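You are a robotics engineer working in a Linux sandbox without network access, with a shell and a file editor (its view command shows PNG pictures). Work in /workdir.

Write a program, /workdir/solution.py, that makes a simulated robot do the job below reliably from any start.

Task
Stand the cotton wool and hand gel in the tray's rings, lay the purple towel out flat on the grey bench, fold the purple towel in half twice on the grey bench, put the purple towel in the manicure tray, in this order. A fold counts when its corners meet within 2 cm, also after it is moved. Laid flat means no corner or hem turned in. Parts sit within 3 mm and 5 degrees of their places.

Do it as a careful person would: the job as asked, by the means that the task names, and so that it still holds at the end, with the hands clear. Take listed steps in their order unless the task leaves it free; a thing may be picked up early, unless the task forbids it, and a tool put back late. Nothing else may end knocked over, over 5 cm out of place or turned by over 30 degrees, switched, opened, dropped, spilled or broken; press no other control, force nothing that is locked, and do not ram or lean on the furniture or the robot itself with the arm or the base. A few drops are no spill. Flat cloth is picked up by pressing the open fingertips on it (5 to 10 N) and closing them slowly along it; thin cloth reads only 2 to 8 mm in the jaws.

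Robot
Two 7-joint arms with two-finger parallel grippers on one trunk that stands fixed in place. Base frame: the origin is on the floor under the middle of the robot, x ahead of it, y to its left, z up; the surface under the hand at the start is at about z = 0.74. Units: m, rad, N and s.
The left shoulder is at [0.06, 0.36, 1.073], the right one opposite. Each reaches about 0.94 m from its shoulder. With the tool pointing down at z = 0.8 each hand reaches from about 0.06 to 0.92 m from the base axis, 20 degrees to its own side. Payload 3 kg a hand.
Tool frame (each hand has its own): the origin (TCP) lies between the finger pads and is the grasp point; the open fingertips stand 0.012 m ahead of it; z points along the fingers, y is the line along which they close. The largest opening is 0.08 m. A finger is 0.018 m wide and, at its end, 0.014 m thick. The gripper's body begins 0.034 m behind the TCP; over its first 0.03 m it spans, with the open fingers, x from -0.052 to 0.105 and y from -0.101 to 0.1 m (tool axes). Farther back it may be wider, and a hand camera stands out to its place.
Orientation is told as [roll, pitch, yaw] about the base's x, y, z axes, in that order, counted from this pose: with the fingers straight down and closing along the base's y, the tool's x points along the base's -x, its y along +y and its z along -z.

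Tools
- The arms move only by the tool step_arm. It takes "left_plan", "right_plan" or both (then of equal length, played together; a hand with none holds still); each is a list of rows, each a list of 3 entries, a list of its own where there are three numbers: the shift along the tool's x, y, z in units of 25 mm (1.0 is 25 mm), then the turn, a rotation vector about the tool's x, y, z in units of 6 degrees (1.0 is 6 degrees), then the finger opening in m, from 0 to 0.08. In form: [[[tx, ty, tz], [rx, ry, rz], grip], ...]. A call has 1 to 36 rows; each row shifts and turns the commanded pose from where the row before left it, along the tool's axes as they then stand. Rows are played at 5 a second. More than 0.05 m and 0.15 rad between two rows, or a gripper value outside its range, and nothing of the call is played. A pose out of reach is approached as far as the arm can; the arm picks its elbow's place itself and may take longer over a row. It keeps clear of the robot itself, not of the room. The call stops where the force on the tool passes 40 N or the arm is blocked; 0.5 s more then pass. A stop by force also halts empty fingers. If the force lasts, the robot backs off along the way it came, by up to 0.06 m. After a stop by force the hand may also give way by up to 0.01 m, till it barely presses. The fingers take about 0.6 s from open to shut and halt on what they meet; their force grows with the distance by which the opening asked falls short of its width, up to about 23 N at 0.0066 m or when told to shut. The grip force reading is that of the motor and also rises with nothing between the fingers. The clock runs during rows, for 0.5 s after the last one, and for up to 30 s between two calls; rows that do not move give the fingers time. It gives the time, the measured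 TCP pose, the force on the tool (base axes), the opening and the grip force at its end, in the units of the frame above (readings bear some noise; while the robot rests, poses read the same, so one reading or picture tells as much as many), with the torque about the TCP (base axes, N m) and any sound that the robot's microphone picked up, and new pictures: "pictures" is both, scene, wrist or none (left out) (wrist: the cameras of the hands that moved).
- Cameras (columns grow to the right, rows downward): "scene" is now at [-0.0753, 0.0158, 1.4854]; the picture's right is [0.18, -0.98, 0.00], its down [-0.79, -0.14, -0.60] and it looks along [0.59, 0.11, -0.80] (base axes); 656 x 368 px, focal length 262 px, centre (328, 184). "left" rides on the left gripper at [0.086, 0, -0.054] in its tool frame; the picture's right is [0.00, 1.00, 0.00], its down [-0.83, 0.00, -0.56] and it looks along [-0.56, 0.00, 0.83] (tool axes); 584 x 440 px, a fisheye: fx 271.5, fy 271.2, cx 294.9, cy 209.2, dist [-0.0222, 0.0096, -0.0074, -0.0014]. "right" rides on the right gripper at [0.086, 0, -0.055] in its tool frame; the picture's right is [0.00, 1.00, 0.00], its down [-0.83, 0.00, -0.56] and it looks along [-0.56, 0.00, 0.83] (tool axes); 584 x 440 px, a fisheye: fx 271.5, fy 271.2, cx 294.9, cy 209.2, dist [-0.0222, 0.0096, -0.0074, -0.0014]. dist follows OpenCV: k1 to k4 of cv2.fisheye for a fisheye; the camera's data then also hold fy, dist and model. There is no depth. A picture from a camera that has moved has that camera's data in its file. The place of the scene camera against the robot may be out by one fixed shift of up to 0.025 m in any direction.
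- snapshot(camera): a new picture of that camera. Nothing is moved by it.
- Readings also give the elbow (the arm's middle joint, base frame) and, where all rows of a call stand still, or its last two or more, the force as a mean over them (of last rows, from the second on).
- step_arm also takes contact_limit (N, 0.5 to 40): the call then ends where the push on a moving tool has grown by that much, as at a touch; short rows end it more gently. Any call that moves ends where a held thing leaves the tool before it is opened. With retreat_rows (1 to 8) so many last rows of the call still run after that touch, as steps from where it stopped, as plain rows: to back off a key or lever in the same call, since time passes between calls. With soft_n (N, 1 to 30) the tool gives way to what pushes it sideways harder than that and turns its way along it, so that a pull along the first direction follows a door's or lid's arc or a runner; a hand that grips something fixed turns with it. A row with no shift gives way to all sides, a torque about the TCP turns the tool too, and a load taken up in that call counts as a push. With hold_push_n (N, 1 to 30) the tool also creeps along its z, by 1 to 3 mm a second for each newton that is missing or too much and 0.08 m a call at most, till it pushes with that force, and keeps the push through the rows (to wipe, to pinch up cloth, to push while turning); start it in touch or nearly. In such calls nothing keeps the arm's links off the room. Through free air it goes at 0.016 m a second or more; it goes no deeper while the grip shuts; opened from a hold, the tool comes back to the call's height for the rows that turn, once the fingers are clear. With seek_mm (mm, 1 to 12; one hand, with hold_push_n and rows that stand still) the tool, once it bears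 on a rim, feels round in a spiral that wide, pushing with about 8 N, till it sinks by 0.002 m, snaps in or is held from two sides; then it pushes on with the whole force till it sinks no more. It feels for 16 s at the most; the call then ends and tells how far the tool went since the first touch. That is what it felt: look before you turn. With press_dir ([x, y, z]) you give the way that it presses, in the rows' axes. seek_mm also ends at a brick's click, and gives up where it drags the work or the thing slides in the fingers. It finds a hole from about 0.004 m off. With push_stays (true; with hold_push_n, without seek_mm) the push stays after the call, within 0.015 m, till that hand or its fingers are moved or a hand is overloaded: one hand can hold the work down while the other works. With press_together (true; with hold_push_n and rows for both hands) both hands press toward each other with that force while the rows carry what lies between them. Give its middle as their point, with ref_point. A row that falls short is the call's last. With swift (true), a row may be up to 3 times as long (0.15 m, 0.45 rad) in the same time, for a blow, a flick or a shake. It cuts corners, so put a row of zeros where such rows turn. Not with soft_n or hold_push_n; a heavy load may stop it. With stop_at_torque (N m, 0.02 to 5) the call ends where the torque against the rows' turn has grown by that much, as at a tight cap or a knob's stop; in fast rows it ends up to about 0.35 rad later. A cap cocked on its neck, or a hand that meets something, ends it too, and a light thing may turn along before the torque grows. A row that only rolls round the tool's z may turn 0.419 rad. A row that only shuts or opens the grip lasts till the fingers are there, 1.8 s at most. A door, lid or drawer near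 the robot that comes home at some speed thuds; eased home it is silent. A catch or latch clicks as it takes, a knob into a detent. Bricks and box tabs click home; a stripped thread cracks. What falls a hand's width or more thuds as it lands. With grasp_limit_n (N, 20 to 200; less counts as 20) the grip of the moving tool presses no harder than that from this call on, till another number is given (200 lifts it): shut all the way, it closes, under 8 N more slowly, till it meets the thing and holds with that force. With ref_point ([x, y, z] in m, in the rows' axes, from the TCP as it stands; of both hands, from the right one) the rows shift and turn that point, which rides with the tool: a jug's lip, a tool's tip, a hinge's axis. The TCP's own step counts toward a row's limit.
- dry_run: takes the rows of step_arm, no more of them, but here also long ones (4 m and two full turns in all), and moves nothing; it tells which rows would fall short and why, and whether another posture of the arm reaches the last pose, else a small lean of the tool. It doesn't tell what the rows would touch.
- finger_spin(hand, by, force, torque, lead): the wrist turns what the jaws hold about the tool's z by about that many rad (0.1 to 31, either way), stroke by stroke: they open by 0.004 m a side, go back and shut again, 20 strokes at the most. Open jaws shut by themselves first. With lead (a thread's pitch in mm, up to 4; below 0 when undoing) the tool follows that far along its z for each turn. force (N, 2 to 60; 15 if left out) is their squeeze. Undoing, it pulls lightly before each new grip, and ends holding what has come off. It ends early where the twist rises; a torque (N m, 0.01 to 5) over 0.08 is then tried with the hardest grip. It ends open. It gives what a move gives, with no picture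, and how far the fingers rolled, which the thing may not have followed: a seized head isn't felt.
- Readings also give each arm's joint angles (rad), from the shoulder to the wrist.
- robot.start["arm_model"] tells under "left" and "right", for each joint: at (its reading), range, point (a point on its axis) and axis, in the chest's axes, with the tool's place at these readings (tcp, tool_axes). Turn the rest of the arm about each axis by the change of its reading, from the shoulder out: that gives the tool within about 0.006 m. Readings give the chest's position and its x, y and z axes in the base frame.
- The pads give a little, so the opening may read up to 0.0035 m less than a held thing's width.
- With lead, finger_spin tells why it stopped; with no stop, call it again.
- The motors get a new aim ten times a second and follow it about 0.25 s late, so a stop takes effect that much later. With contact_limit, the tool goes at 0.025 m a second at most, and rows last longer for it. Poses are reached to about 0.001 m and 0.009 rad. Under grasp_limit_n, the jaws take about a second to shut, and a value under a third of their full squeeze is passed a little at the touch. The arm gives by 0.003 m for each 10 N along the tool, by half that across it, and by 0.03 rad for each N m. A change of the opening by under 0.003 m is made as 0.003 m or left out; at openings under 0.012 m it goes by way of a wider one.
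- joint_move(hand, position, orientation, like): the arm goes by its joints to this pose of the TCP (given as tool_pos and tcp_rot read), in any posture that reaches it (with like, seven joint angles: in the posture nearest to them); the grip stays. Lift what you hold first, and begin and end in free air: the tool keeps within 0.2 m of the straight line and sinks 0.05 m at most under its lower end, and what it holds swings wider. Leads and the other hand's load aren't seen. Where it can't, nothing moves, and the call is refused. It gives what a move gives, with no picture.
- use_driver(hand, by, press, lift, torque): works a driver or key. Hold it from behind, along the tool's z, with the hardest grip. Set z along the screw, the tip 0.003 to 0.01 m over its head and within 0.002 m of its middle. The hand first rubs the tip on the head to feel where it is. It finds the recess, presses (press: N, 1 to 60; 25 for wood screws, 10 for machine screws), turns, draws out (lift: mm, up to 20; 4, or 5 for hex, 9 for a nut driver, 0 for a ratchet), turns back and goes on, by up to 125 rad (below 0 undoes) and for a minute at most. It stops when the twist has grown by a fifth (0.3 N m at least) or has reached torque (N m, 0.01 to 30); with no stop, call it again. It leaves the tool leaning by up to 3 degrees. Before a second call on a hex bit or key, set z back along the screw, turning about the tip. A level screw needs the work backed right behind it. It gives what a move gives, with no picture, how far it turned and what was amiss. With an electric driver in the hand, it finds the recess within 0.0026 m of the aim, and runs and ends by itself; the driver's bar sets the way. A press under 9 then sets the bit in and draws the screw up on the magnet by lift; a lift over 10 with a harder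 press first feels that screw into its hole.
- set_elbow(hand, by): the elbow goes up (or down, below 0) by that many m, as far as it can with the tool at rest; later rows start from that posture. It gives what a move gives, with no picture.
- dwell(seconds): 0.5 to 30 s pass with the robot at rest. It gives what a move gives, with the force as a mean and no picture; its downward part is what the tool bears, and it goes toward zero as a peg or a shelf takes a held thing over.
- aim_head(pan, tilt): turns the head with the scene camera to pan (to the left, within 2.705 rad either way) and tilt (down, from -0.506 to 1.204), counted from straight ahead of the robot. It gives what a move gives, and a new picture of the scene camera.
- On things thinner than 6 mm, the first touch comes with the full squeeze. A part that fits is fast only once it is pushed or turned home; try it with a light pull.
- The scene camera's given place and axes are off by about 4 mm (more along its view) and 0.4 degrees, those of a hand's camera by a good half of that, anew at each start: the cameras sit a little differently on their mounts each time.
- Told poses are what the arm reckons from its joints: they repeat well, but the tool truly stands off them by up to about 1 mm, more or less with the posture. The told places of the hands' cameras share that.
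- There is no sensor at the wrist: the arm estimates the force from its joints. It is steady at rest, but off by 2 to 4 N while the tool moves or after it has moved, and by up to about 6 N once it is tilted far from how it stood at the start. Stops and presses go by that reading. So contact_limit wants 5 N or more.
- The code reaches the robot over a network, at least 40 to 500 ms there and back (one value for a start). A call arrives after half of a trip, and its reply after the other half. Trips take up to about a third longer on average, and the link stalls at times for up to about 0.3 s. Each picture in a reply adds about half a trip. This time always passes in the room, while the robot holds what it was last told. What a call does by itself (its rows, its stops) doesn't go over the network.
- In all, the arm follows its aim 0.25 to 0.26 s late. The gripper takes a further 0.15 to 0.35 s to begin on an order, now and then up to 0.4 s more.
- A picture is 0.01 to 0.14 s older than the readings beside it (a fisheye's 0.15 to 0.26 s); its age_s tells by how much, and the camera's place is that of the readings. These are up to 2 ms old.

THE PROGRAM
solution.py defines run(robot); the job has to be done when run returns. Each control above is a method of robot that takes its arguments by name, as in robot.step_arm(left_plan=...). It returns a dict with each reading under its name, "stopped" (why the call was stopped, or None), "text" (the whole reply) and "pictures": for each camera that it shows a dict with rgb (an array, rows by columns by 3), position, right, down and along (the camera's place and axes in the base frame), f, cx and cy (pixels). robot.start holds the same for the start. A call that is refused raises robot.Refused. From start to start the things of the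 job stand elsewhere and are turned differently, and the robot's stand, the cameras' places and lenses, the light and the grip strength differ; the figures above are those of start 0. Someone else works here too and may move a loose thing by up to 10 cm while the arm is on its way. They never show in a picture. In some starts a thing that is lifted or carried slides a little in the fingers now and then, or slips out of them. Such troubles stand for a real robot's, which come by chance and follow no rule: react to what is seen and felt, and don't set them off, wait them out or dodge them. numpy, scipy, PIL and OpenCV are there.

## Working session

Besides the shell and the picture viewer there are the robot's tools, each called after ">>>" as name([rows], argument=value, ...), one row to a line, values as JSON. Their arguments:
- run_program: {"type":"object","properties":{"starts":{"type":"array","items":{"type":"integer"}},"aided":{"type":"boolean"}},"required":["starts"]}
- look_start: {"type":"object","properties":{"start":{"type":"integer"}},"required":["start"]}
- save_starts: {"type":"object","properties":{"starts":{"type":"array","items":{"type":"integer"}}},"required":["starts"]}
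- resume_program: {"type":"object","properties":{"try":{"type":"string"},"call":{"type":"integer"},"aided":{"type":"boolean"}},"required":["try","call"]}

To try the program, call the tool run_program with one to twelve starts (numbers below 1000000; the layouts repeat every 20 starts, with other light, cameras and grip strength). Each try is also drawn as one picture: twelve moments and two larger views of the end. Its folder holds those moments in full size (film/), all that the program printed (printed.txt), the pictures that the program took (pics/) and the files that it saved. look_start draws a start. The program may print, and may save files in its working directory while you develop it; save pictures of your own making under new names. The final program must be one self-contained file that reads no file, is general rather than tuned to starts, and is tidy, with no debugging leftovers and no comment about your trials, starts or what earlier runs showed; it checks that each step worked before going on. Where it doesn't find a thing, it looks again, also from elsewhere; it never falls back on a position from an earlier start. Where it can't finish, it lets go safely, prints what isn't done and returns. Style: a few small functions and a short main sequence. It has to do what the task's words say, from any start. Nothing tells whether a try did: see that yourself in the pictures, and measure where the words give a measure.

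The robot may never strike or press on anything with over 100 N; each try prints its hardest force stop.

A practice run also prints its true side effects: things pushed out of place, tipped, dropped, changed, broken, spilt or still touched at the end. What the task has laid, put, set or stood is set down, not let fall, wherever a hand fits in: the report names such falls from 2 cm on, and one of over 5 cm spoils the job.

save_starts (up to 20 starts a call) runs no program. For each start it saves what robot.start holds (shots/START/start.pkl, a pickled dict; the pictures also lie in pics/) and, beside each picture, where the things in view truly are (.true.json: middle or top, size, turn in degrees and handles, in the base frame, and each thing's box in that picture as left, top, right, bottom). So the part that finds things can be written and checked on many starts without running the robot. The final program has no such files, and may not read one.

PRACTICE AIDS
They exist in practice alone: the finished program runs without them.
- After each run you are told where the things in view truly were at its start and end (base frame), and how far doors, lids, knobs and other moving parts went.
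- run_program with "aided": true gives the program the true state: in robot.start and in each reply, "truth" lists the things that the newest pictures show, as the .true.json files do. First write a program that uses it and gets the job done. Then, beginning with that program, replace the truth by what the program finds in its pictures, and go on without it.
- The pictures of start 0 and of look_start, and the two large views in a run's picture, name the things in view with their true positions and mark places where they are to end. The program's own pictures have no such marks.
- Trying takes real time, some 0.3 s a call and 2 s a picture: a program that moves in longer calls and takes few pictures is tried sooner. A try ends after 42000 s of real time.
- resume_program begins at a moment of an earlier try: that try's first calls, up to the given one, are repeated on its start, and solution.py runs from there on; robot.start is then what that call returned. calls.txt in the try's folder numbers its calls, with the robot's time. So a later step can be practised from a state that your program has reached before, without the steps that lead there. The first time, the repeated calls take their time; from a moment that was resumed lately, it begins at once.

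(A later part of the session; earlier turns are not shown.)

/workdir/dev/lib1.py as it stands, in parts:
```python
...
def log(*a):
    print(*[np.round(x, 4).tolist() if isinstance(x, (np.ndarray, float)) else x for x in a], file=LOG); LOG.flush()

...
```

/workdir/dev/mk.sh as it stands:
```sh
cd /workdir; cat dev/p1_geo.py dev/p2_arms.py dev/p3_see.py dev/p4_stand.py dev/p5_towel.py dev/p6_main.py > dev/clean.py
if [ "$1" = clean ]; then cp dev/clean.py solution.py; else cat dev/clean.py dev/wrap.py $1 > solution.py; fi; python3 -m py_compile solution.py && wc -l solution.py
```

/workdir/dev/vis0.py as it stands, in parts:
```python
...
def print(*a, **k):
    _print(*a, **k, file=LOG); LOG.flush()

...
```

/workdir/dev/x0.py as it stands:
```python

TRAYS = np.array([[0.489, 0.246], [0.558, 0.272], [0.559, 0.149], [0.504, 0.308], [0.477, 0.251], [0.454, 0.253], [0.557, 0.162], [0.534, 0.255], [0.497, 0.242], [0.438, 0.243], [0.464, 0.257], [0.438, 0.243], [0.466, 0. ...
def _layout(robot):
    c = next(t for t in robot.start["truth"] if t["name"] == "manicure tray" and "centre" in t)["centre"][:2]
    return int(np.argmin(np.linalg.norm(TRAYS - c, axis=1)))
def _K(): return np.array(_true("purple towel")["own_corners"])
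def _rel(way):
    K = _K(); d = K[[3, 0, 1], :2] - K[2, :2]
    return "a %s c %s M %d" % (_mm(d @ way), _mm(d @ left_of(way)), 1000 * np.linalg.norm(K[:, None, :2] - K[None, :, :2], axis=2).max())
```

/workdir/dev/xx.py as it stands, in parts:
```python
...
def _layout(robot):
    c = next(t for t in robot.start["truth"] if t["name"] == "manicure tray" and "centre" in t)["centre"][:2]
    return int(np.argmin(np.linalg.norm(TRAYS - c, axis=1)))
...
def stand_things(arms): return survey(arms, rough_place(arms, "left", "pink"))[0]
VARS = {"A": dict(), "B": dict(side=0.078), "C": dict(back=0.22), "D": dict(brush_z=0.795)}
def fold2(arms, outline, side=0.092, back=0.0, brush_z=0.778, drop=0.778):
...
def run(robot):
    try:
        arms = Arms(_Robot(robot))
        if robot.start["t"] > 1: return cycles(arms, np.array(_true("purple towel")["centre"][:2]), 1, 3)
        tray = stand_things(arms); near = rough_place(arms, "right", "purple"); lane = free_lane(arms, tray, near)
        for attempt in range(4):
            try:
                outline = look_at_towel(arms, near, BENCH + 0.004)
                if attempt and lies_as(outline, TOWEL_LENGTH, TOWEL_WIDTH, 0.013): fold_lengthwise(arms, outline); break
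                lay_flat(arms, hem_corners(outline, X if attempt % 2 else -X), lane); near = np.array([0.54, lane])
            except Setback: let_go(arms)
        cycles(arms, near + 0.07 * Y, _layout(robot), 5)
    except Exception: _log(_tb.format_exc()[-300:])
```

>>> run_program(starts=[320,321,322,323,324,325,326,327,328,329,330,331], aided=true)

```text
start 320: the program ran to its end; ended at 238 s after 93 calls; force stops 0; side effects: none; picture: runs/038_start320/film.png
truly, at the start (base frame, m): manicure tray middle [0.489, 0.246, 0.75], turned -5.0 degrees; cotton wool jar middle [0.528, 0.495, 0.774], turned -118.0 degrees; hand gel bottle middle [0.429, 0.487, 0.784], turned -101.0 degrees; purple towel middle [0.497, -0.038, 0.761], its own corners [[0.565, -0.018, 0.743], [0.523, 0.059, 0.743], [0.428, 0.069, 0.744], [0.375, -0.159, 0.754]], 31% lying open; grey bench top [0.647, -0.31, 0.74], turned 90.0 degrees; manicure tray top [0.532, 0.242, 0.744], turned 175.0 degrees; black powder jar middle [0.546, -0.39, 0.761], turned -90.0 degrees; yellow powder jar middle [0.611, -0.39, 0.761], turned -90.0 degrees
truly, at the end (base frame, m): manicure tray middle [0.489, 0.246, 0.75], turned -5.0 degrees; cotton wool jar middle [0.528, 0.495, 0.774], turned -118.0 degrees; hand gel bottle middle [0.429, 0.487, 0.784], turned -101.0 degrees; purple towel middle [0.636, -0.042, 0.752], its own corners [[0.752, 0.012, 0.754], [0.738, 0.021, 0.762], [0.741, 0.022, 0.743], [0.743, 0.017, 0.751]], 27% lying open; grey bench top [0.647, -0.31, 0.74], turned 90.0 degrees; manicure tray top [0.532, 0.242, 0.744], turned 175.0 degrees

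start 321: the program ran to its end; ended at 242 s after 93 calls; force stops 0; side effects: none; picture: runs/038_start321/film.png
truly, at the start (base frame, m): manicure tray middle [0.558, 0.272, 0.75], turned -90.0 degrees; cotton wool jar middle [0.533, 0.51, 0.774], turned -100.0 degrees; hand gel bottle middle [0.43, 0.478, 0.784], turned -105.0 degrees; purple towel middle [0.51, -0.133, 0.76], its own corners [[0.564, -0.098, 0.743], [0.498, -0.03, 0.743], [0.402, -0.053, 0.745], [0.455, -0.313, 0.753]], 35% lying open; grey bench top [0.647, -0.31, 0.74], turned 90.0 degrees; manicure tray top [0.559, 0.228, 0.744], turned 90.0 degrees; yellow powder jar middle [0.611, -0.39, 0.761], turned -90.0 degrees; green lacquer bottle middle [0.676, -0.39, 0.774], turned -90.0 degrees; black powder jar middle [0.546, -0.39, 0.761], turned -90.0 degrees; red lacquer bottle middle [0.741, -0.39, 0.774], turned -90.0 degrees; beige powder jar middle [0.611, -0.455, 0.761], turned -90.0 degrees; orange lacquer bottle middle [0.676, -0.455, 0.774], turned -90.0 degrees; purple powder jar middle [0.546, -0.455, 0.761], turned -90.0 degrees; blue lacquer bottle middle [0.741, -0.455, 0.774], turned -90.0 degrees; stepped side middle [0.639, -0.519, 0.801], turned -90.0 degrees; stepped side middle [0.639, -0.571, 0.801], turned -90.0 degrees
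truly, at the end (base frame, m): manicure tray middle [0.558, 0.272, 0.75], turned -90.0 degrees; cotton wool jar middle [0.533, 0.51, 0.774], turned -100.0 degrees; hand gel bottle middle [0.43, 0.478, 0.784], turned -105.0 degrees; purple towel middle [0.611, -0.002, 0.752], its own corners [[0.73, 0.04, 0.756], [0.72, 0.048, 0.762], [0.721, 0.05, 0.743], [0.725, 0.046, 0.753]], 27% lying open; grey bench top [0.647, -0.31, 0.74], turned 90.0 degrees; manicure tray top [0.559, 0.228, 0.744], turned 90.0 degrees; purple powder jar middle [0.546, -0.455, 0.761], turned -90.0 degrees; black powder jar middle [0.546, -0.39, 0.761], turned -90.0 degrees; beige powder jar middle [0.611, -0.455, 0.761], turned -90.0 degrees; stepped side middle [0.639, -0.519, 0.801], turned -90.0 degrees; yellow powder jar middle [0.611, -0.39, 0.761], turned -90.0 degrees; stepped side middle [0.639, -0.571, 0.801], turned -90.0 degrees; slotted block middle [0.639, -0.545, 0.748], turned -90.0 degrees; orange lacquer bottle middle [0.676, -0.455, 0.774], turned -90.0 degrees; silver glitter pot middle [0.551, -0.665, 0.753], turned -90.0 degrees; green lacquer bottle middle [0.676, -0.39, 0.774], turned -90.0 degrees

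start 322: the program ran to its end; ended at 246 s after 93 calls; force stops 0; side effects: none; picture: runs/038_start322/film.png
truly, at the start (base frame, m): manicure tray middle [0.559, 0.149, 0.75], turned -6.0 degrees; cotton wool jar middle [0.524, 0.377, 0.774], turned -89.0 degrees; hand gel bottle middle [0.403, 0.398, 0.784], turned -96.0 degrees; purple towel middle [0.475, -0.217, 0.762], its own corners [[0.537, -0.193, 0.743], [0.488, -0.112, 0.743], [0.378, -0.127, 0.752], [0.401, -0.388, 0.753]], 33% lying open; grey bench top [0.647, -0.41, 0.74], turned 90.0 degrees; manicure tray top [0.602, 0.144, 0.744], turned 174.0 degrees; black powder jar middle [0.546, -0.49, 0.761], turned -90.0 degrees; yellow powder jar middle [0.611, -0.49, 0.761], turned -90.0 degrees; green lacquer bottle middle [0.676, -0.49, 0.774], turned -90.0 degrees; red lacquer bottle middle [0.741, -0.49, 0.774], turned -90.0 degrees; purple powder jar middle [0.546, -0.555, 0.761], turned -90.0 degrees; beige powder jar middle [0.611, -0.555, 0.761], turned -90.0 degrees; orange lacquer bottle middle [0.676, -0.555, 0.774], turned -90.0 degrees; blue lacquer bottle middle [0.741, -0.555, 0.774], turned -90.0 degrees; stepped side middle [0.639, -0.619, 0.801], turned -90.0 degrees; slotted block middle [0.639, -0.645, 0.748], turned -90.0 degrees
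truly, at the end (base frame, m): manicure tray middle [0.559, 0.149, 0.75], turned -6.0 degrees; cotton wool jar middle [0.524, 0.377, 0.774], turned -89.0 degrees; hand gel bottle middle [0.403, 0.398, 0.784], turned -96.0 degrees; purple towel middle [0.659, -0.15, 0.752], its own corners [[0.774, -0.106, 0.755], [0.76, -0.091, 0.763], [0.768, -0.09, 0.743], [0.77, -0.094, 0.756]], 27% lying open; grey bench top [0.647, -0.41, 0.74], turned 90.0 degrees; manicure tray top [0.602, 0.144, 0.744], turned 174.0 degrees

start 323: the program ran to its end; ended at 239 s after 93 calls; force stops 0; side effects: none; picture: runs/038_start323/film.png
truly, at the start (base frame, m): manicure tray middle [0.504, 0.308, 0.75], turned -96.0 degrees; cotton wool jar middle [0.5, 0.557, 0.774], turned -74.0 degrees; hand gel bottle middle [0.411, 0.505, 0.784], turned -104.0 degrees; purple towel middle [0.499, -0.025, 0.761], its own corners [[0.56, 0.004, 0.743], [0.517, 0.081, 0.743], [0.413, 0.075, 0.745], [0.415, -0.188, 0.753]], 33% lying open; grey bench top [0.647, -0.26, 0.74], turned 90.0 degrees; manicure tray top [0.5, 0.265, 0.744], turned 84.0 degrees; black powder jar middle [0.546, -0.34, 0.761], turned -90.0 degrees; yellow powder jar middle [0.611, -0.34, 0.761], turned -90.0 degrees; green lacquer bottle middle [0.676, -0.34, 0.774], turned -90.0 degrees; purple powder jar middle [0.546, -0.405, 0.761], turned -90.0 degrees; beige powder jar middle [0.611, -0.405, 0.761], turned -90.0 degrees; red lacquer bottle middle [0.741, -0.34, 0.774], turned -90.0 degrees; orange lacquer bottle middle [0.676, -0.405, 0.774], turned -90.0 degrees; blue lacquer bottle middle [0.741, -0.405, 0.774], turned -90.0 degrees; stepped side middle [0.639, -0.469, 0.801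], turned -90.0 degrees
truly, at the end (base frame, m): manicure tray middle [0.504, 0.308, 0.75], turned -96.0 degrees; hand gel bottle middle [0.411, 0.505, 0.784], turned -104.0 degrees; purple towel middle [0.636, 0.024, 0.751], its own corners [[0.75, 0.081, 0.758], [0.733, 0.083, 0.763], [0.744, 0.083, 0.743], [0.745, 0.085, 0.754]], 28% lying open; grey bench top [0.647, -0.26, 0.74], turned 90.0 degrees; manicure tray top [0.5, 0.265, 0.744], turned 84.0 degrees; purple powder jar middle [0.546, -0.405, 0.761], turned -90.0 degrees; stepped side middle [0.639, -0.469, 0.801], turned -90.0 degrees; stepped side middle [0.639, -0.521, 0.801], turned -90.0 degrees; beige powder jar middle [0.611, -0.405, 0.761], turned -90.0 degrees; black powder jar middle [0.546, -0.34, 0.761], turned -90.0 degrees; silver glitter pot middle [0.551, -0.615, 0.753], turned -90.0 degrees; slotted block middle [0.639, -0.495, 0.748], turned -90.0 degrees; yellow powder jar middle [0.611, -0.34, 0.761], turned -90.0 degrees; orange lacquer bottle middle [0.676, -0.405, 0.774], turned -90.0 degrees; gold glitter pot middle [0.551, -0.685, 0.753], turned -90.0 degrees; green lacquer bottle middle [0.676, -0.34, 0.774], turned -90.0 degrees

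start 324: the program ran to its end; ended at 235 s after 93 calls; force stops 0; side effects: none; picture: runs/038_start324/film.png
truly, at the start (base frame, m): manicure tray middle [0.477, 0.251, 0.75], turned -93.0 degrees; cotton wool jar middle [0.539, 0.506, 0.774], turned -76.0 degrees; hand gel bottle middle [0.425, 0.469, 0.784], turned -102.0 degrees; purple towel middle [0.506, -0.052, 0.761], its own corners [[0.56, -0.017, 0.743], [0.492, 0.046, 0.743], [0.395, 0.027, 0.748], [0.457, -0.232, 0.75]], 33% lying open; grey bench top [0.647, -0.31, 0.74], turned 90.0 degrees; manicure tray top [0.475, 0.208, 0.744], turned 87.0 degrees; black powder jar middle [0.546, -0.39, 0.761], turned -90.0 degrees; yellow powder jar middle [0.611, -0.39, 0.761], turned -90.0 degrees; green lacquer bottle middle [0.676, -0.39, 0.774], turned -90.0 degrees; purple powder jar middle [0.546, -0.455, 0.761], turned -90.0 degrees; beige powder jar middle [0.611, -0.455, 0.761], turned -90.0 degrees; red lacquer bottle middle [0.741, -0.39, 0.774], turned -90.0 degrees; orange lacquer bottle middle [0.676, -0.455, 0.774], turned -90.0 degrees; blue lacquer bottle middle [0.741, -0.455, 0.774], turned -90.0 degrees; stepped side middle [0.639, -0.519, 0.801], turned -90.0 degrees
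truly, at the end (base frame, m): manicure tray middle [0.477, 0.251, 0.75], turned -93.0 degrees; cotton wool jar middle [0.539, 0.506, 0.774], turned -76.0 degrees; hand gel bottle middle [0.425, 0.469, 0.784], turned -102.0 degrees; purple towel middle [0.612, -0.028, 0.752], its own corners [[0.726, 0.02, 0.76], [0.71, 0.036, 0.762], [0.717, 0.038, 0.743], [0.72, 0.033, 0.755]], 27% lying open; grey bench top [0.647, -0.31, 0.74], turned 90.0 degrees; manicure tray top [0.475, 0.208, 0.744], turned 87.0 degrees

start 325: the program ran to its end; ended at 97 s after 38 calls; force stops 0; side effects: none; picture: runs/038_start325/film.png
truly, at the start (base frame, m): manicure tray middle [0.454, 0.253, 0.75], turned -174.0 degrees; cotton wool jar middle [0.509, 0.51, 0.774], turned -90.0 degrees; hand gel bottle middle [0.419, 0.483, 0.784], turned -100.0 degrees; purple towel middle [0.456, -0.128, 0.76], its own corners [[0.514, -0.091, 0.743], [0.459, -0.02, 0.743], [0.356, -0.043, 0.744], [0.396, -0.303, 0.752]], 34% lying open; grey bench top [0.647, -0.31, 0.74], turned 90.0 degrees; manicure tray top [0.41, 0.248, 0.744], turned 6.0 degrees; yellow powder jar middle [0.611, -0.39, 0.761], turned -90.0 degrees; green lacquer bottle middle [0.676, -0.39, 0.774], turned -90.0 degrees; black powder jar middle [0.546, -0.39, 0.761], turned -90.0 degrees; red lacquer bottle middle [0.741, -0.39, 0.774], turned -90.0 degrees; beige powder jar middle [0.611, -0.455, 0.761], turned -90.0 degrees; orange lacquer bottle middle [0.676, -0.455, 0.774], turned -90.0 degrees; purple powder jar middle [0.546, -0.455, 0.761], turned -90.0 degrees; blue lacquer bottle middle [0.741, -0.455, 0.774], turned -90.0 degrees; stepped side middle [0.639, -0.519, 0.801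], turned -90.0 degrees
truly, at the end (base frame, m): manicure tray middle [0.454, 0.253, 0.75], turned -174.0 degrees; cotton wool jar middle [0.509, 0.51, 0.774], turned -90.0 degrees; hand gel bottle middle [0.419, 0.483, 0.784], turned -100.0 degrees; purple towel middle [0.406, -0.024, 0.753], its own corners [[0.262, 0.023, 0.754], [0.261, 0.026, 0.747], [0.474, 0.067, 0.744], [0.292, 0.01, 0.764]], 33% lying open; grey bench top [0.647, -0.31, 0.74], turned 90.0 degrees; manicure tray top [0.41, 0.248, 0.744], turned 6.0 degrees

start 326: the program ran to its end; ended at 138 s after 53 calls; force stops 0; side effects: none; picture: runs/038_start326/film.png
truly, at the start (base frame, m): manicure tray middle [0.557, 0.162, 0.75], turned -89.0 degrees; cotton wool jar middle [0.534, 0.402, 0.774], turned -88.0 degrees; hand gel bottle middle [0.409, 0.374, 0.784], turned -86.0 degrees; purple towel middle [0.527, -0.268, 0.761], its own corners [[0.584, -0.23, 0.743], [0.516, -0.168, 0.743], [0.412, -0.191, 0.761], [0.474, -0.444, 0.753]], 33% lying open; grey bench top [0.647, -0.41, 0.74], turned 90.0 degrees; manicure tray top [0.557, 0.119, 0.744], turned 91.0 degrees; black powder jar middle [0.546, -0.49, 0.761], turned -90.0 degrees; yellow powder jar middle [0.611, -0.49, 0.761], turned -90.0 degrees; purple powder jar middle [0.546, -0.555, 0.761], turned -90.0 degrees; green lacquer bottle middle [0.676, -0.49, 0.774], turned -90.0 degrees; beige powder jar middle [0.611, -0.555, 0.761], turned -90.0 degrees; red lacquer bottle middle [0.741, -0.49, 0.774], turned -90.0 degrees; orange lacquer bottle middle [0.676, -0.555, 0.774], turned -90.0 degrees
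truly, at the end (base frame, m): manicure tray middle [0.557, 0.162, 0.75], turned -89.0 degrees; cotton wool jar middle [0.534, 0.402, 0.774], turned -88.0 degrees; hand gel bottle middle [0.409, 0.374, 0.784], turned -86.0 degrees; purple towel middle [0.541, -0.137, 0.75], its own corners [[0.484, -0.048, 0.743], [0.294, -0.123, 0.744], [0.726, -0.059, 0.743], [0.731, -0.065, 0.757]], 45% lying open; grey bench top [0.647, -0.41, 0.74], turned 90.0 degrees; manicure tray top [0.557, 0.119, 0.744], turned 91.0 degrees

start 327: the program ran to its end; ended at 215 s after 93 calls; force stops 0; side effects: none; picture: runs/038_start327/film.png
truly, at the start (base frame, m): manicure tray middle [0.534, 0.255, 0.75], turned -101.0 degrees; cotton wool jar middle [0.536, 0.497, 0.774], turned -88.0 degrees; hand gel bottle middle [0.429, 0.493, 0.784], turned -103.0 degrees; purple towel middle [0.536, -0.093, 0.761], its own corners [[0.589, -0.059, 0.743], [0.521, 0.012, 0.743], [0.431, -0.01, 0.744], [0.477, -0.269, 0.753]], 36% lying open; grey bench top [0.647, -0.31, 0.74], turned 90.0 degrees; manicure tray top [0.526, 0.212, 0.744], turned 79.0 degrees; black powder jar middle [0.546, -0.39, 0.761], turned -90.0 degrees; yellow powder jar middle [0.611, -0.39, 0.761], turned -90.0 degrees; green lacquer bottle middle [0.676, -0.39, 0.774], turned -90.0 degrees; purple powder jar middle [0.546, -0.455, 0.761], turned -90.0 degrees; beige powder jar middle [0.611, -0.455, 0.761], turned -90.0 degrees; red lacquer bottle middle [0.741, -0.39, 0.774], turned -90.0 degrees; orange lacquer bottle middle [0.676, -0.455, 0.774], turned -90.0 degrees
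truly, at the end (base frame, m): manicure tray middle [0.534, 0.255, 0.75], turned -101.0 degrees; cotton wool jar middle [0.536, 0.497, 0.774], turned -88.0 degrees; hand gel bottle middle [0.429, 0.493, 0.784], turned -103.0 degrees; purple towel middle [0.635, -0.045, 0.752], its own corners [[0.746, 0.013, 0.756], [0.731, 0.026, 0.762], [0.736, 0.023, 0.743], [0.735, 0.024, 0.754]], 27% lying open; grey bench top [0.647, -0.31, 0.74], turned 90.0 degrees; manicure tray top [0.526, 0.212, 0.744], turned 79.0 degrees

start 328: the program ran to its end; ended at 240 s after 93 calls; force stops 0; side effects: none; picture: runs/038_start328/film.png
truly, at the start (base frame, m): manicure tray middle [0.497, 0.242, 0.75], turned -81.0 degrees; cotton wool jar middle [0.497, 0.507, 0.774], turned -90.0 degrees; hand gel bottle middle [0.431, 0.455, 0.784], turned -81.0 degrees; purple towel middle [0.455, -0.073, 0.763], its own corners [[0.521, -0.054, 0.743], [0.478, 0.028, 0.743], [0.355, 0.023, 0.745], [0.354, -0.227, 0.753]], 34% lying open; grey bench top [0.647, -0.31, 0.74], turned 90.0 degrees; manicure tray top [0.504, 0.199, 0.744], turned 99.0 degrees; black powder jar middle [0.546, -0.39, 0.761], turned -90.0 degrees; yellow powder jar middle [0.611, -0.39, 0.761], turned -90.0 degrees; green lacquer bottle middle [0.676, -0.39, 0.774], turned -90.0 degrees
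truly, at the end (base frame, m): manicure tray middle [0.497, 0.242, 0.75], turned -81.0 degrees; cotton wool jar middle [0.497, 0.507, 0.774], turned -90.0 degrees; hand gel bottle middle [0.431, 0.455, 0.784], turned -81.0 degrees; purple towel middle [0.64, -0.042, 0.752], its own corners [[0.756, 0.011, 0.758], [0.741, 0.024, 0.761], [0.741, 0.022, 0.743], [0.745, 0.021, 0.755]], 27% lying open; grey bench top [0.647, -0.31, 0.74], turned 90.0 degrees; manicure tray top [0.504, 0.199, 0.744], turned 99.0 degrees

start 329: the program ran to its end; ended at 215 s after 93 calls; force stops 0; side effects: none; picture: runs/038_start329/film.png
truly, at the start (base frame, m): manicure tray middle [0.438, 0.243, 0.75], turned -93.0 degrees; cotton wool jar middle [0.508, 0.446, 0.774], turned -94.0 degrees; hand gel bottle middle [0.418, 0.471, 0.784], turned -61.0 degrees; purple towel middle [0.476, -0.068, 0.761], its own corners [[0.529, -0.029, 0.743], [0.46, 0.031, 0.743], [0.362, 0.008, 0.746], [0.431, -0.247, 0.751]], 33% lying open; grey bench top [0.647, -0.31, 0.74], turned 90.0 degrees; manicure tray top [0.436, 0.199, 0.744], turned 87.0 degrees; green lacquer bottle middle [0.676, -0.39, 0.774], turned -90.0 degrees; yellow powder jar middle [0.611, -0.39, 0.761], turned -90.0 degrees; black powder jar middle [0.546, -0.39, 0.761], turned -90.0 degrees; red lacquer bottle middle [0.741, -0.39, 0.774], turned -90.0 degrees; orange lacquer bottle middle [0.676, -0.455, 0.774], turned -90.0 degrees; beige powder jar middle [0.611, -0.455, 0.761], turned -90.0 degrees; purple powder jar middle [0.546, -0.455, 0.761], turned -90.0 degrees; blue lacquer bottle middle [0.741, -0.455, 0.774], turned -90.0 degrees; stepped side middle [0.639, -0.519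, 0.801], turned -90.0 degrees; stepped side middle [0.639, -0.571, 0.801], turned -90.0 degrees
truly, at the end (base frame, m): manicure tray middle [0.438, 0.243, 0.75], turned -93.0 degrees; cotton wool jar middle [0.508, 0.446, 0.774], turned -94.0 degrees; hand gel bottle middle [0.418, 0.471, 0.784], turned -61.0 degrees; purple towel middle [0.622, -0.037, 0.752], its own corners [[0.736, 0.01, 0.755], [0.72, 0.031, 0.761], [0.731, 0.026, 0.743], [0.726, 0.023, 0.759]], 27% lying open; grey bench top [0.647, -0.31, 0.74], turned 90.0 degrees; manicure tray top [0.436, 0.199, 0.744], turned 87.0 degrees

start 330: the program ran to its end; ended at 229 s after 93 calls; force stops 0; side effects: none; picture: runs/038_start330/film.png
truly, at the start (base frame, m): manicure tray middle [0.464, 0.257, 0.75], turned -99.0 degrees; cotton wool jar middle [0.504, 0.5, 0.774], turned -93.0 degrees; hand gel bottle middle [0.411, 0.483, 0.784], turned -97.0 degrees; purple towel middle [0.486, -0.085, 0.761], its own corners [[0.553, -0.063, 0.743], [0.502, 0.017, 0.743], [0.419, 0.034, 0.758], [0.378, -0.227, 0.752]], 33% lying open; grey bench top [0.647, -0.31, 0.74], turned 90.0 degrees; manicure tray top [0.457, 0.214, 0.744], turned 81.0 degrees; black powder jar middle [0.546, -0.39, 0.761], turned -90.0 degrees; yellow powder jar middle [0.611, -0.39, 0.761], turned -90.0 degrees; green lacquer bottle middle [0.676, -0.39, 0.774], turned -90.0 degrees; red lacquer bottle middle [0.741, -0.39, 0.774], turned -90.0 degrees; purple powder jar middle [0.546, -0.455, 0.761], turned -90.0 degrees; beige powder jar middle [0.611, -0.455, 0.761], turned -90.0 degrees; orange lacquer bottle middle [0.676, -0.455, 0.774], turned -90.0 degrees
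truly, at the end (base frame, m): manicure tray middle [0.464, 0.257, 0.75], turned -99.0 degrees; cotton wool jar middle [0.504, 0.5, 0.774], turned -93.0 degrees; hand gel bottle middle [0.411, 0.483, 0.784], turned -97.0 degrees; purple towel middle [0.588, -0.024, 0.752], its own corners [[0.698, 0.024, 0.756], [0.691, 0.034, 0.762], [0.694, 0.037, 0.743], [0.699, 0.033, 0.753]], 27% lying open; grey bench top [0.647, -0.31, 0.74], turned 90.0 degrees; manicure tray top [0.457, 0.214, 0.744], turned 81.0 degrees

start 331: the program ran to its end; ended at 235 s after 93 calls; force stops 0; side effects: none; picture: runs/038_start331/film.png
truly, at the start (base frame, m): manicure tray middle [0.438, 0.243, 0.75], turned -88.0 degrees; cotton wool jar middle [0.527, 0.471, 0.774], turned -106.0 degrees; hand gel bottle middle [0.409, 0.493, 0.784], turned -85.0 degrees; purple towel middle [0.459, -0.07, 0.764], its own corners [[0.51, -0.03, 0.743], [0.436, 0.026, 0.743], [0.338, -0.01, 0.744], [0.409, -0.241, 0.754]], 32% lying open; grey bench top [0.647, -0.31, 0.74], turned 90.0 degrees; manicure tray top [0.439, 0.2, 0.744], turned 92.0 degrees; black powder jar middle [0.546, -0.39, 0.761], turned -90.0 degrees; yellow powder jar middle [0.611, -0.39, 0.761], turned -90.0 degrees; green lacquer bottle middle [0.676, -0.39, 0.774], turned -90.0 degrees; red lacquer bottle middle [0.741, -0.39, 0.774], turned -90.0 degrees; purple powder jar middle [0.546, -0.455, 0.761], turned -90.0 degrees; beige powder jar middle [0.611, -0.455, 0.761], turned -90.0 degrees; orange lacquer bottle middle [0.676, -0.455, 0.774], turned -90.0 degrees; blue lacquer bottle middle [0.741, -0.455, 0.774], turned -90.0 degrees
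truly, at the end (base frame, m): manicure tray middle [0.438, 0.243, 0.75], turned -88.0 degrees; cotton wool jar middle [0.527, 0.471, 0.774], turned -106.0 degrees; hand gel bottle middle [0.409, 0.493, 0.784], turned -85.0 degrees; purple towel middle [0.643, -0.04, 0.752], its own corners [[0.757, 0.01, 0.756], [0.742, 0.025, 0.761], [0.75, 0.022, 0.743], [0.75, 0.021, 0.758]], 27% lying open; grey bench top [0.647, -0.31, 0.74], turned 90.0 degrees; manicure tray top [0.439, 0.2, 0.744], turned 92.0 degrees
```

```bash
cd /workdir; grep -H TRIAL runs/038_*/log.txt | sed -e 's/runs.038_start//' -e 's/.log.txt:TRIAL//' | sort -k2,2 -k3,3n | cut -c1-120; grep -c UNFOLD runs/038_*/log.txt | cut -d: -f2 | tr '\n' ' '; grep -h -E "STOP|SETBACK|REACH|Error" runs/038_*/log.txt | cut -c1-140
```

```text
320 A 0 r o 70 70 lean 0.00 n 8 3 far 2 -9 > a 3 10 -2 c -4 -1 -1 M 12 top 43
324 A 0 r o 66 66 lean 0.01 n 10 7 far 1 -6 > a 1 14 2 c -1 3 4 M 14 top 45
328 A 0 r o 70 67 lean 0.00 n 9 1 far 3 -3 > a 3 16 3 c 2 2 4 M 16 top 45
323 A 1 l o 80 80 lean 0.00 n 5 6 far 2 2 > a 2 8 -10 c 5 3 1 M 18 top 45
327 A 1 r o 65 65 lean 0.01 n 5 0 far -2 2 > a -1 11 -8 c 3 -4 -1 M 19 top 42
322 A 2 r o 72 72 lean 0.00 n 6 -5 far 2 -5 > a 2 8 -7 c -3 -9 0 M 16 top 43
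330 A 2 r o 62 60 lean 0.00 n 11 -5 far 8 -5 > a 8 13 -2 c -4 -19 -11 M 22 top 44
321 A 3 l o 77 73 lean 0.00 n 7 -2 far 5 -5 > a 4 14 2 c -3 -8 0 M 16 top 43
329 A 3 r o 70 62 lean 0.01 n 1 -12 far -4 -3 > a -4 10 -7 c -1 -11 5 M 23 top 39
331 A 3 r o 65 65 lean -0.00 n 2 -10 far 0 -2 > a 0 8 -6 c 1 -8 5 M 19 top 42
320 A 4 r o 72 68 lean -0.00 n 4 -8 far 3 -8 > a 2 11 -3 c -5 -9 -1 M 16 top 43
324 A 4 r o 112 99 lean 0.00 n 5 -10 far 3 -5 > a 3 10 -7 c -5 -18 -2 M 22 top 43
328 A 4 r o 65 60 lean 0.00 n 3 -10 far 4 -3 > a 4 15 0 c -1 -11 2 M 19 top 42
321 B 0 r o 73 70 lean 0.00 n 14 6 far 5 -7 > a 5 15 6 c -1 2 0 M 15 top 43
325 B 0 r o 67 67 lean 0.00 n 14 4 far 6 -7 > a 6 13 3 c -4 -3 -11 M 13 top 41
329 B 0 r o 66 66 lean 0.00 n 11 -3 far -4 -4 > a -4 4 -9 c 1 -3 5 M 15 top 41
331 B 0 r o 65 65 lean 0.01 n 9 -1 far 0 -2 > a 0 7 -8 c 3 3 6 M 15 top 43
320 B 1 r o 70 67 lean 0.01 n 5 0 far 3 -7 > a 3 10 -3 c -5 -9 -6 M 13 top 42
324 B 1 r o 67 67 lean 0.00 n 6 -2 far 3 -5 > a 3 10 -2 c -3 -5 -3 M 12 top 43
328 B 1 r o 65 65 lean 0.01 n 5 -2 far 4 -2 > a 3 11 -2 c 0 -7 -1 M 14 top 41
323 B 2 l o 72 72 lean 0.01 n 6 4 far 2 1 > a 1 6 -8 c 5 1 1 M 14 top 44
327 B 2 r o 65 62 lean 0.00 n 4 -5 far -1 -1 > a -1 9 -5 c 1 -12 -3 M 16 top 39
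322 B 3 r o 78 72 lean -0.00 n 6 -8 far 2 -6 > a 2 10 -4 c -4 -12 -2 M 17 top 42
330 B 3 r o 84 83 lean -0.00 n 5 -9 far 8 -6 > a 6 11 0 c -4 -16 -5 M 19 top 41
321 B 4 r o 73 73 lean -0.00 n 9 -3 far 5 -6 > a 5 11 -1 c -3 -8 -2 M 13 top 44
329 B 4 r o 101 97 lean 0.01 n 1 -17 far -4 -4 > a -5 5 -11 c -3 -16 5 M 26 top 37
331 B 4 r o 85 85 lean -0.00 n 3 -11 far 0 -2 > a 0 7 -8 c -1 -12 3 M 21 top 39
322 C 0 r o 66 63 lean -0.21 n 9 1 far 1 -7 > a 2 6 -8 c -1 -2 0 M 14 top 42
326 C 0 r o 65 65 lean -0.21 n 9 8 far 4 -7 > a 5 12 -2 c -2 4 4 M 14 top 49
330 C 0 r o 74 70 lean -0.21 n 16 10 far 7 -7 > a 8 -3 -12 c -3 -2 -3 M 20 top 42
321 C 1 r o 73 70 lean -0.21 n 11 5 far 6 -6 > a 4 13 0 c -3 -5 -1 M 14 top 44
329 C 1 r o 66 62 lean -0.22 n 6 -7 far -5 -4 > a -5 5 -10 c 1 -4 8 M 19 top 39
331 C 1 r o 80 75 lean -0.22 n 3 -2 far 0 -1 > a 0 6 -10 c 1 -6 3 M 18 top 41
320 C 2 r o 84 80 lean -0.22 n 5 -4 far 3 -7 > a 3 6 -7 c -5 -8 0 M 15 top 43
324 C 2 r o 70 67 lean -0.22 n 7 -2 far 4 -5 > a 3 7 -7 c -2 -5 2 M 15 top 43
328 C 2 r o 73 67 lean -0.21 n 4 -5 far 4 -2 > a 3 8 -7 c 0 -6 3 M 17 top 41
323 C 3 l o 72 72 lean -0.22 n 3 2 far 1 0 > a 1 4 -13 c 4 2 4 M 17 top 44
327 C 3 r o 65 62 lean -0.21 n 4 -9 far -1 0 > a -1 8 -8 c 1 -9 5 M 21 top 39
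322 C 4 r o 69 66 lean -0.22 n 4 -9 far 1 -6 > a 2 7 -8 c -4 -15 -2 M 20 top 43
330 C 4 r o 84 81 lean -0.22 n 9 -9 far 6 -6 > a 5 5 -3 c -3 -13 -3 M 13 top 43
323 D 0 l o 64 64 lean 0.01 n 5 10 far 2 1 > a 4 10 -6 c 7 10 2 M 17 top 45
327 D 0 r o 68 65 lean -0.00 n 8 1 far -2 0 > a -1 7 -10 c 4 0 0 M 17 top 43
322 D 1 r o 75 72 lean 0.00 n 5 -2 far 2 -5 > a 2 7 -8 c -2 -5 2 M 16 top 43
326 D 1 r o 72 68 lean 0.01 n 7 1 far 6 -5 > a 4 17 3 c -2 1 0 M 17 top 45
330 D 1 r o 55 55 lean 0.00 n 10 3 far 7 -5 > a 7 0 -14 c -2 -6 -9 M 22 top 45
321 D 2 r o 77 73 lean 0.00 n 6 0 far 6 -5 > a 4 14 3 c -4 -5 -1 M 14 top 43
329 D 2 r o 74 66 lean 0.00 n 3 -12 far -4 -4 > a -4 10 -7 c 0 -9 6 M 22 top 40
331 D 2 r o 65 65 lean -0.00 n 3 -7 far 0 -2 > a 0 9 -6 c 1 -8 4 M 19 top 41
320 D 3 r o 70 70 lean 0.00 n 8 -4 far 2 -7 > a 3 11 -3 c -5 -8 -1 M 15 top 43
324 D 3 r o 72 70 lean 0.00 n 4 -5 far 3 -5 > a 3 11 -3 c -4 -10 -1 M 16 top 43
328 D 3 r o 70 67 lean 0.01 n 3 -8 far 4 -3 > a 4 11 -4 c 0 -5 5 M 18 top 42
323 D 4 l o 84 84 lean 0.00 n 3 1 far 0 -1 > a 1 6 -11 c 2 -2 0 M 17 top 44
327 D 4 r o 65 65 lean 0.01 n 2 -11 far -1 -1 > a -1 10 -5 c 1 -10 3 M 19 top 41
4 4 4 4 4 1 2 4 4 4 4 4 
```

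```bash
cd /workdir
python3 - <<'E'
s=open('dev/x8.py').read()
s=s.replace('''VARS = {"A": dict(), "B": dict(side=0.078), "C": dict(back=0.22), "D": dict(brush_z=0.795)}''','''VARS = {"B": dict(side=0.078), "E": dict(side=0.069), "F": dict(side=0.06)}''').replace("_layout(robot), 5)","_layout(robot), 4)")
s=s.replace("ends = XX","")
open('dev/x8.py','w').write(s)
E
cat > dev/t52.py <<'E'
import sys,glob,re,numpy as np
R={}
for run in sys.argv[1:]:
  for d in sorted(glob.glob(f'/workdir/runs/{run}_*')):
    for l in open(d+'/log.txt'):
        if l.startswith('TRIAL'):
            w=l.split(); v=[int(x) for x in re.findall(r'(?<![\d.])-?\d+(?![\d.])',l.split(' n ')[1])]
            n,nl,f,fl,a3,a0,a1,c3,c0,c1,M,top=v
            R.setdefault(w[1],[]).append((int(w[2]),a0,a0-a3,a1-n,a1-a3,c0-nl,c1,c0-c1-nl,top,M,int(d[-3:]),n,nl))
for k,A in sorted(R.items()):
    A=np.array(A); print(k,len(A),'[a0 a0-a3 a1-n a1-a3 c0-nl c1 c0-c1-nl top] mean',A[:,1:9].mean(0).round(1),'sd',A[:,1:9].std(0).round(1))
    print('   first:',' '.join('%d:n%d/%d,M%d'%(r[10],r[11],r[12],r[9]) for r in A if r[0]==0))
E
python3 dev/t52.py 038; cat dev/x0.py dev/x8.py > dev/xx.py; sh dev/mk.sh dev/xx.py
```

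```text
A 13 [a0 a0-a3 a1-n a1-a3 c0-nl c1 c0-c1-nl top] mean [11.4  9.3 -9.3 -5.5 -3.5  0.4 -3.8 43. ] sd [2.6 2.9 3.5 3.8 4.1 4.  1.9 1.6]
   first: 320:n8/3,M12 324:n10/7,M14 328:n9/1,M16
B 14 [a0 a0-a3 a1-n a1-a3 c0-nl c1 c0-c1-nl top] mean [  9.2   7.5 -10.7  -5.4  -3.6  -0.9  -2.6  41.4] sd [3.  1.6 3.9 2.4 3.5 4.6 2.2 2. ]
   first: 321:n14/6,M15 325:n14/4,M13 329:n11/-3,M15 331:n9/-1,M15
C 13 [a0 a0-a3 a1-n a1-a3 c0-nl c1 c0-c1-nl top] mean [  6.5   4.2 -14.2  -9.6  -3.7   1.5  -5.2  42.5] sd [3.7 5.1 4.4 3.9 3.9 3.2 2.3 2.4]
   first: 322:n9/1,M14 326:n9/8,M14 330:n16/10,M20
D 13 [a0 a0-a3 a1-n a1-a3 c0-nl c1 c0-c1-nl top] mean [  9.5   7.5 -10.6  -7.5  -1.8   0.8  -2.6  42.9] sd [3.9 5.  5.5 5.1 3.3 3.6 1.6 1.5]
   first: 323:n5/10,M17 327:n8/1,M17
985 solution.py
```

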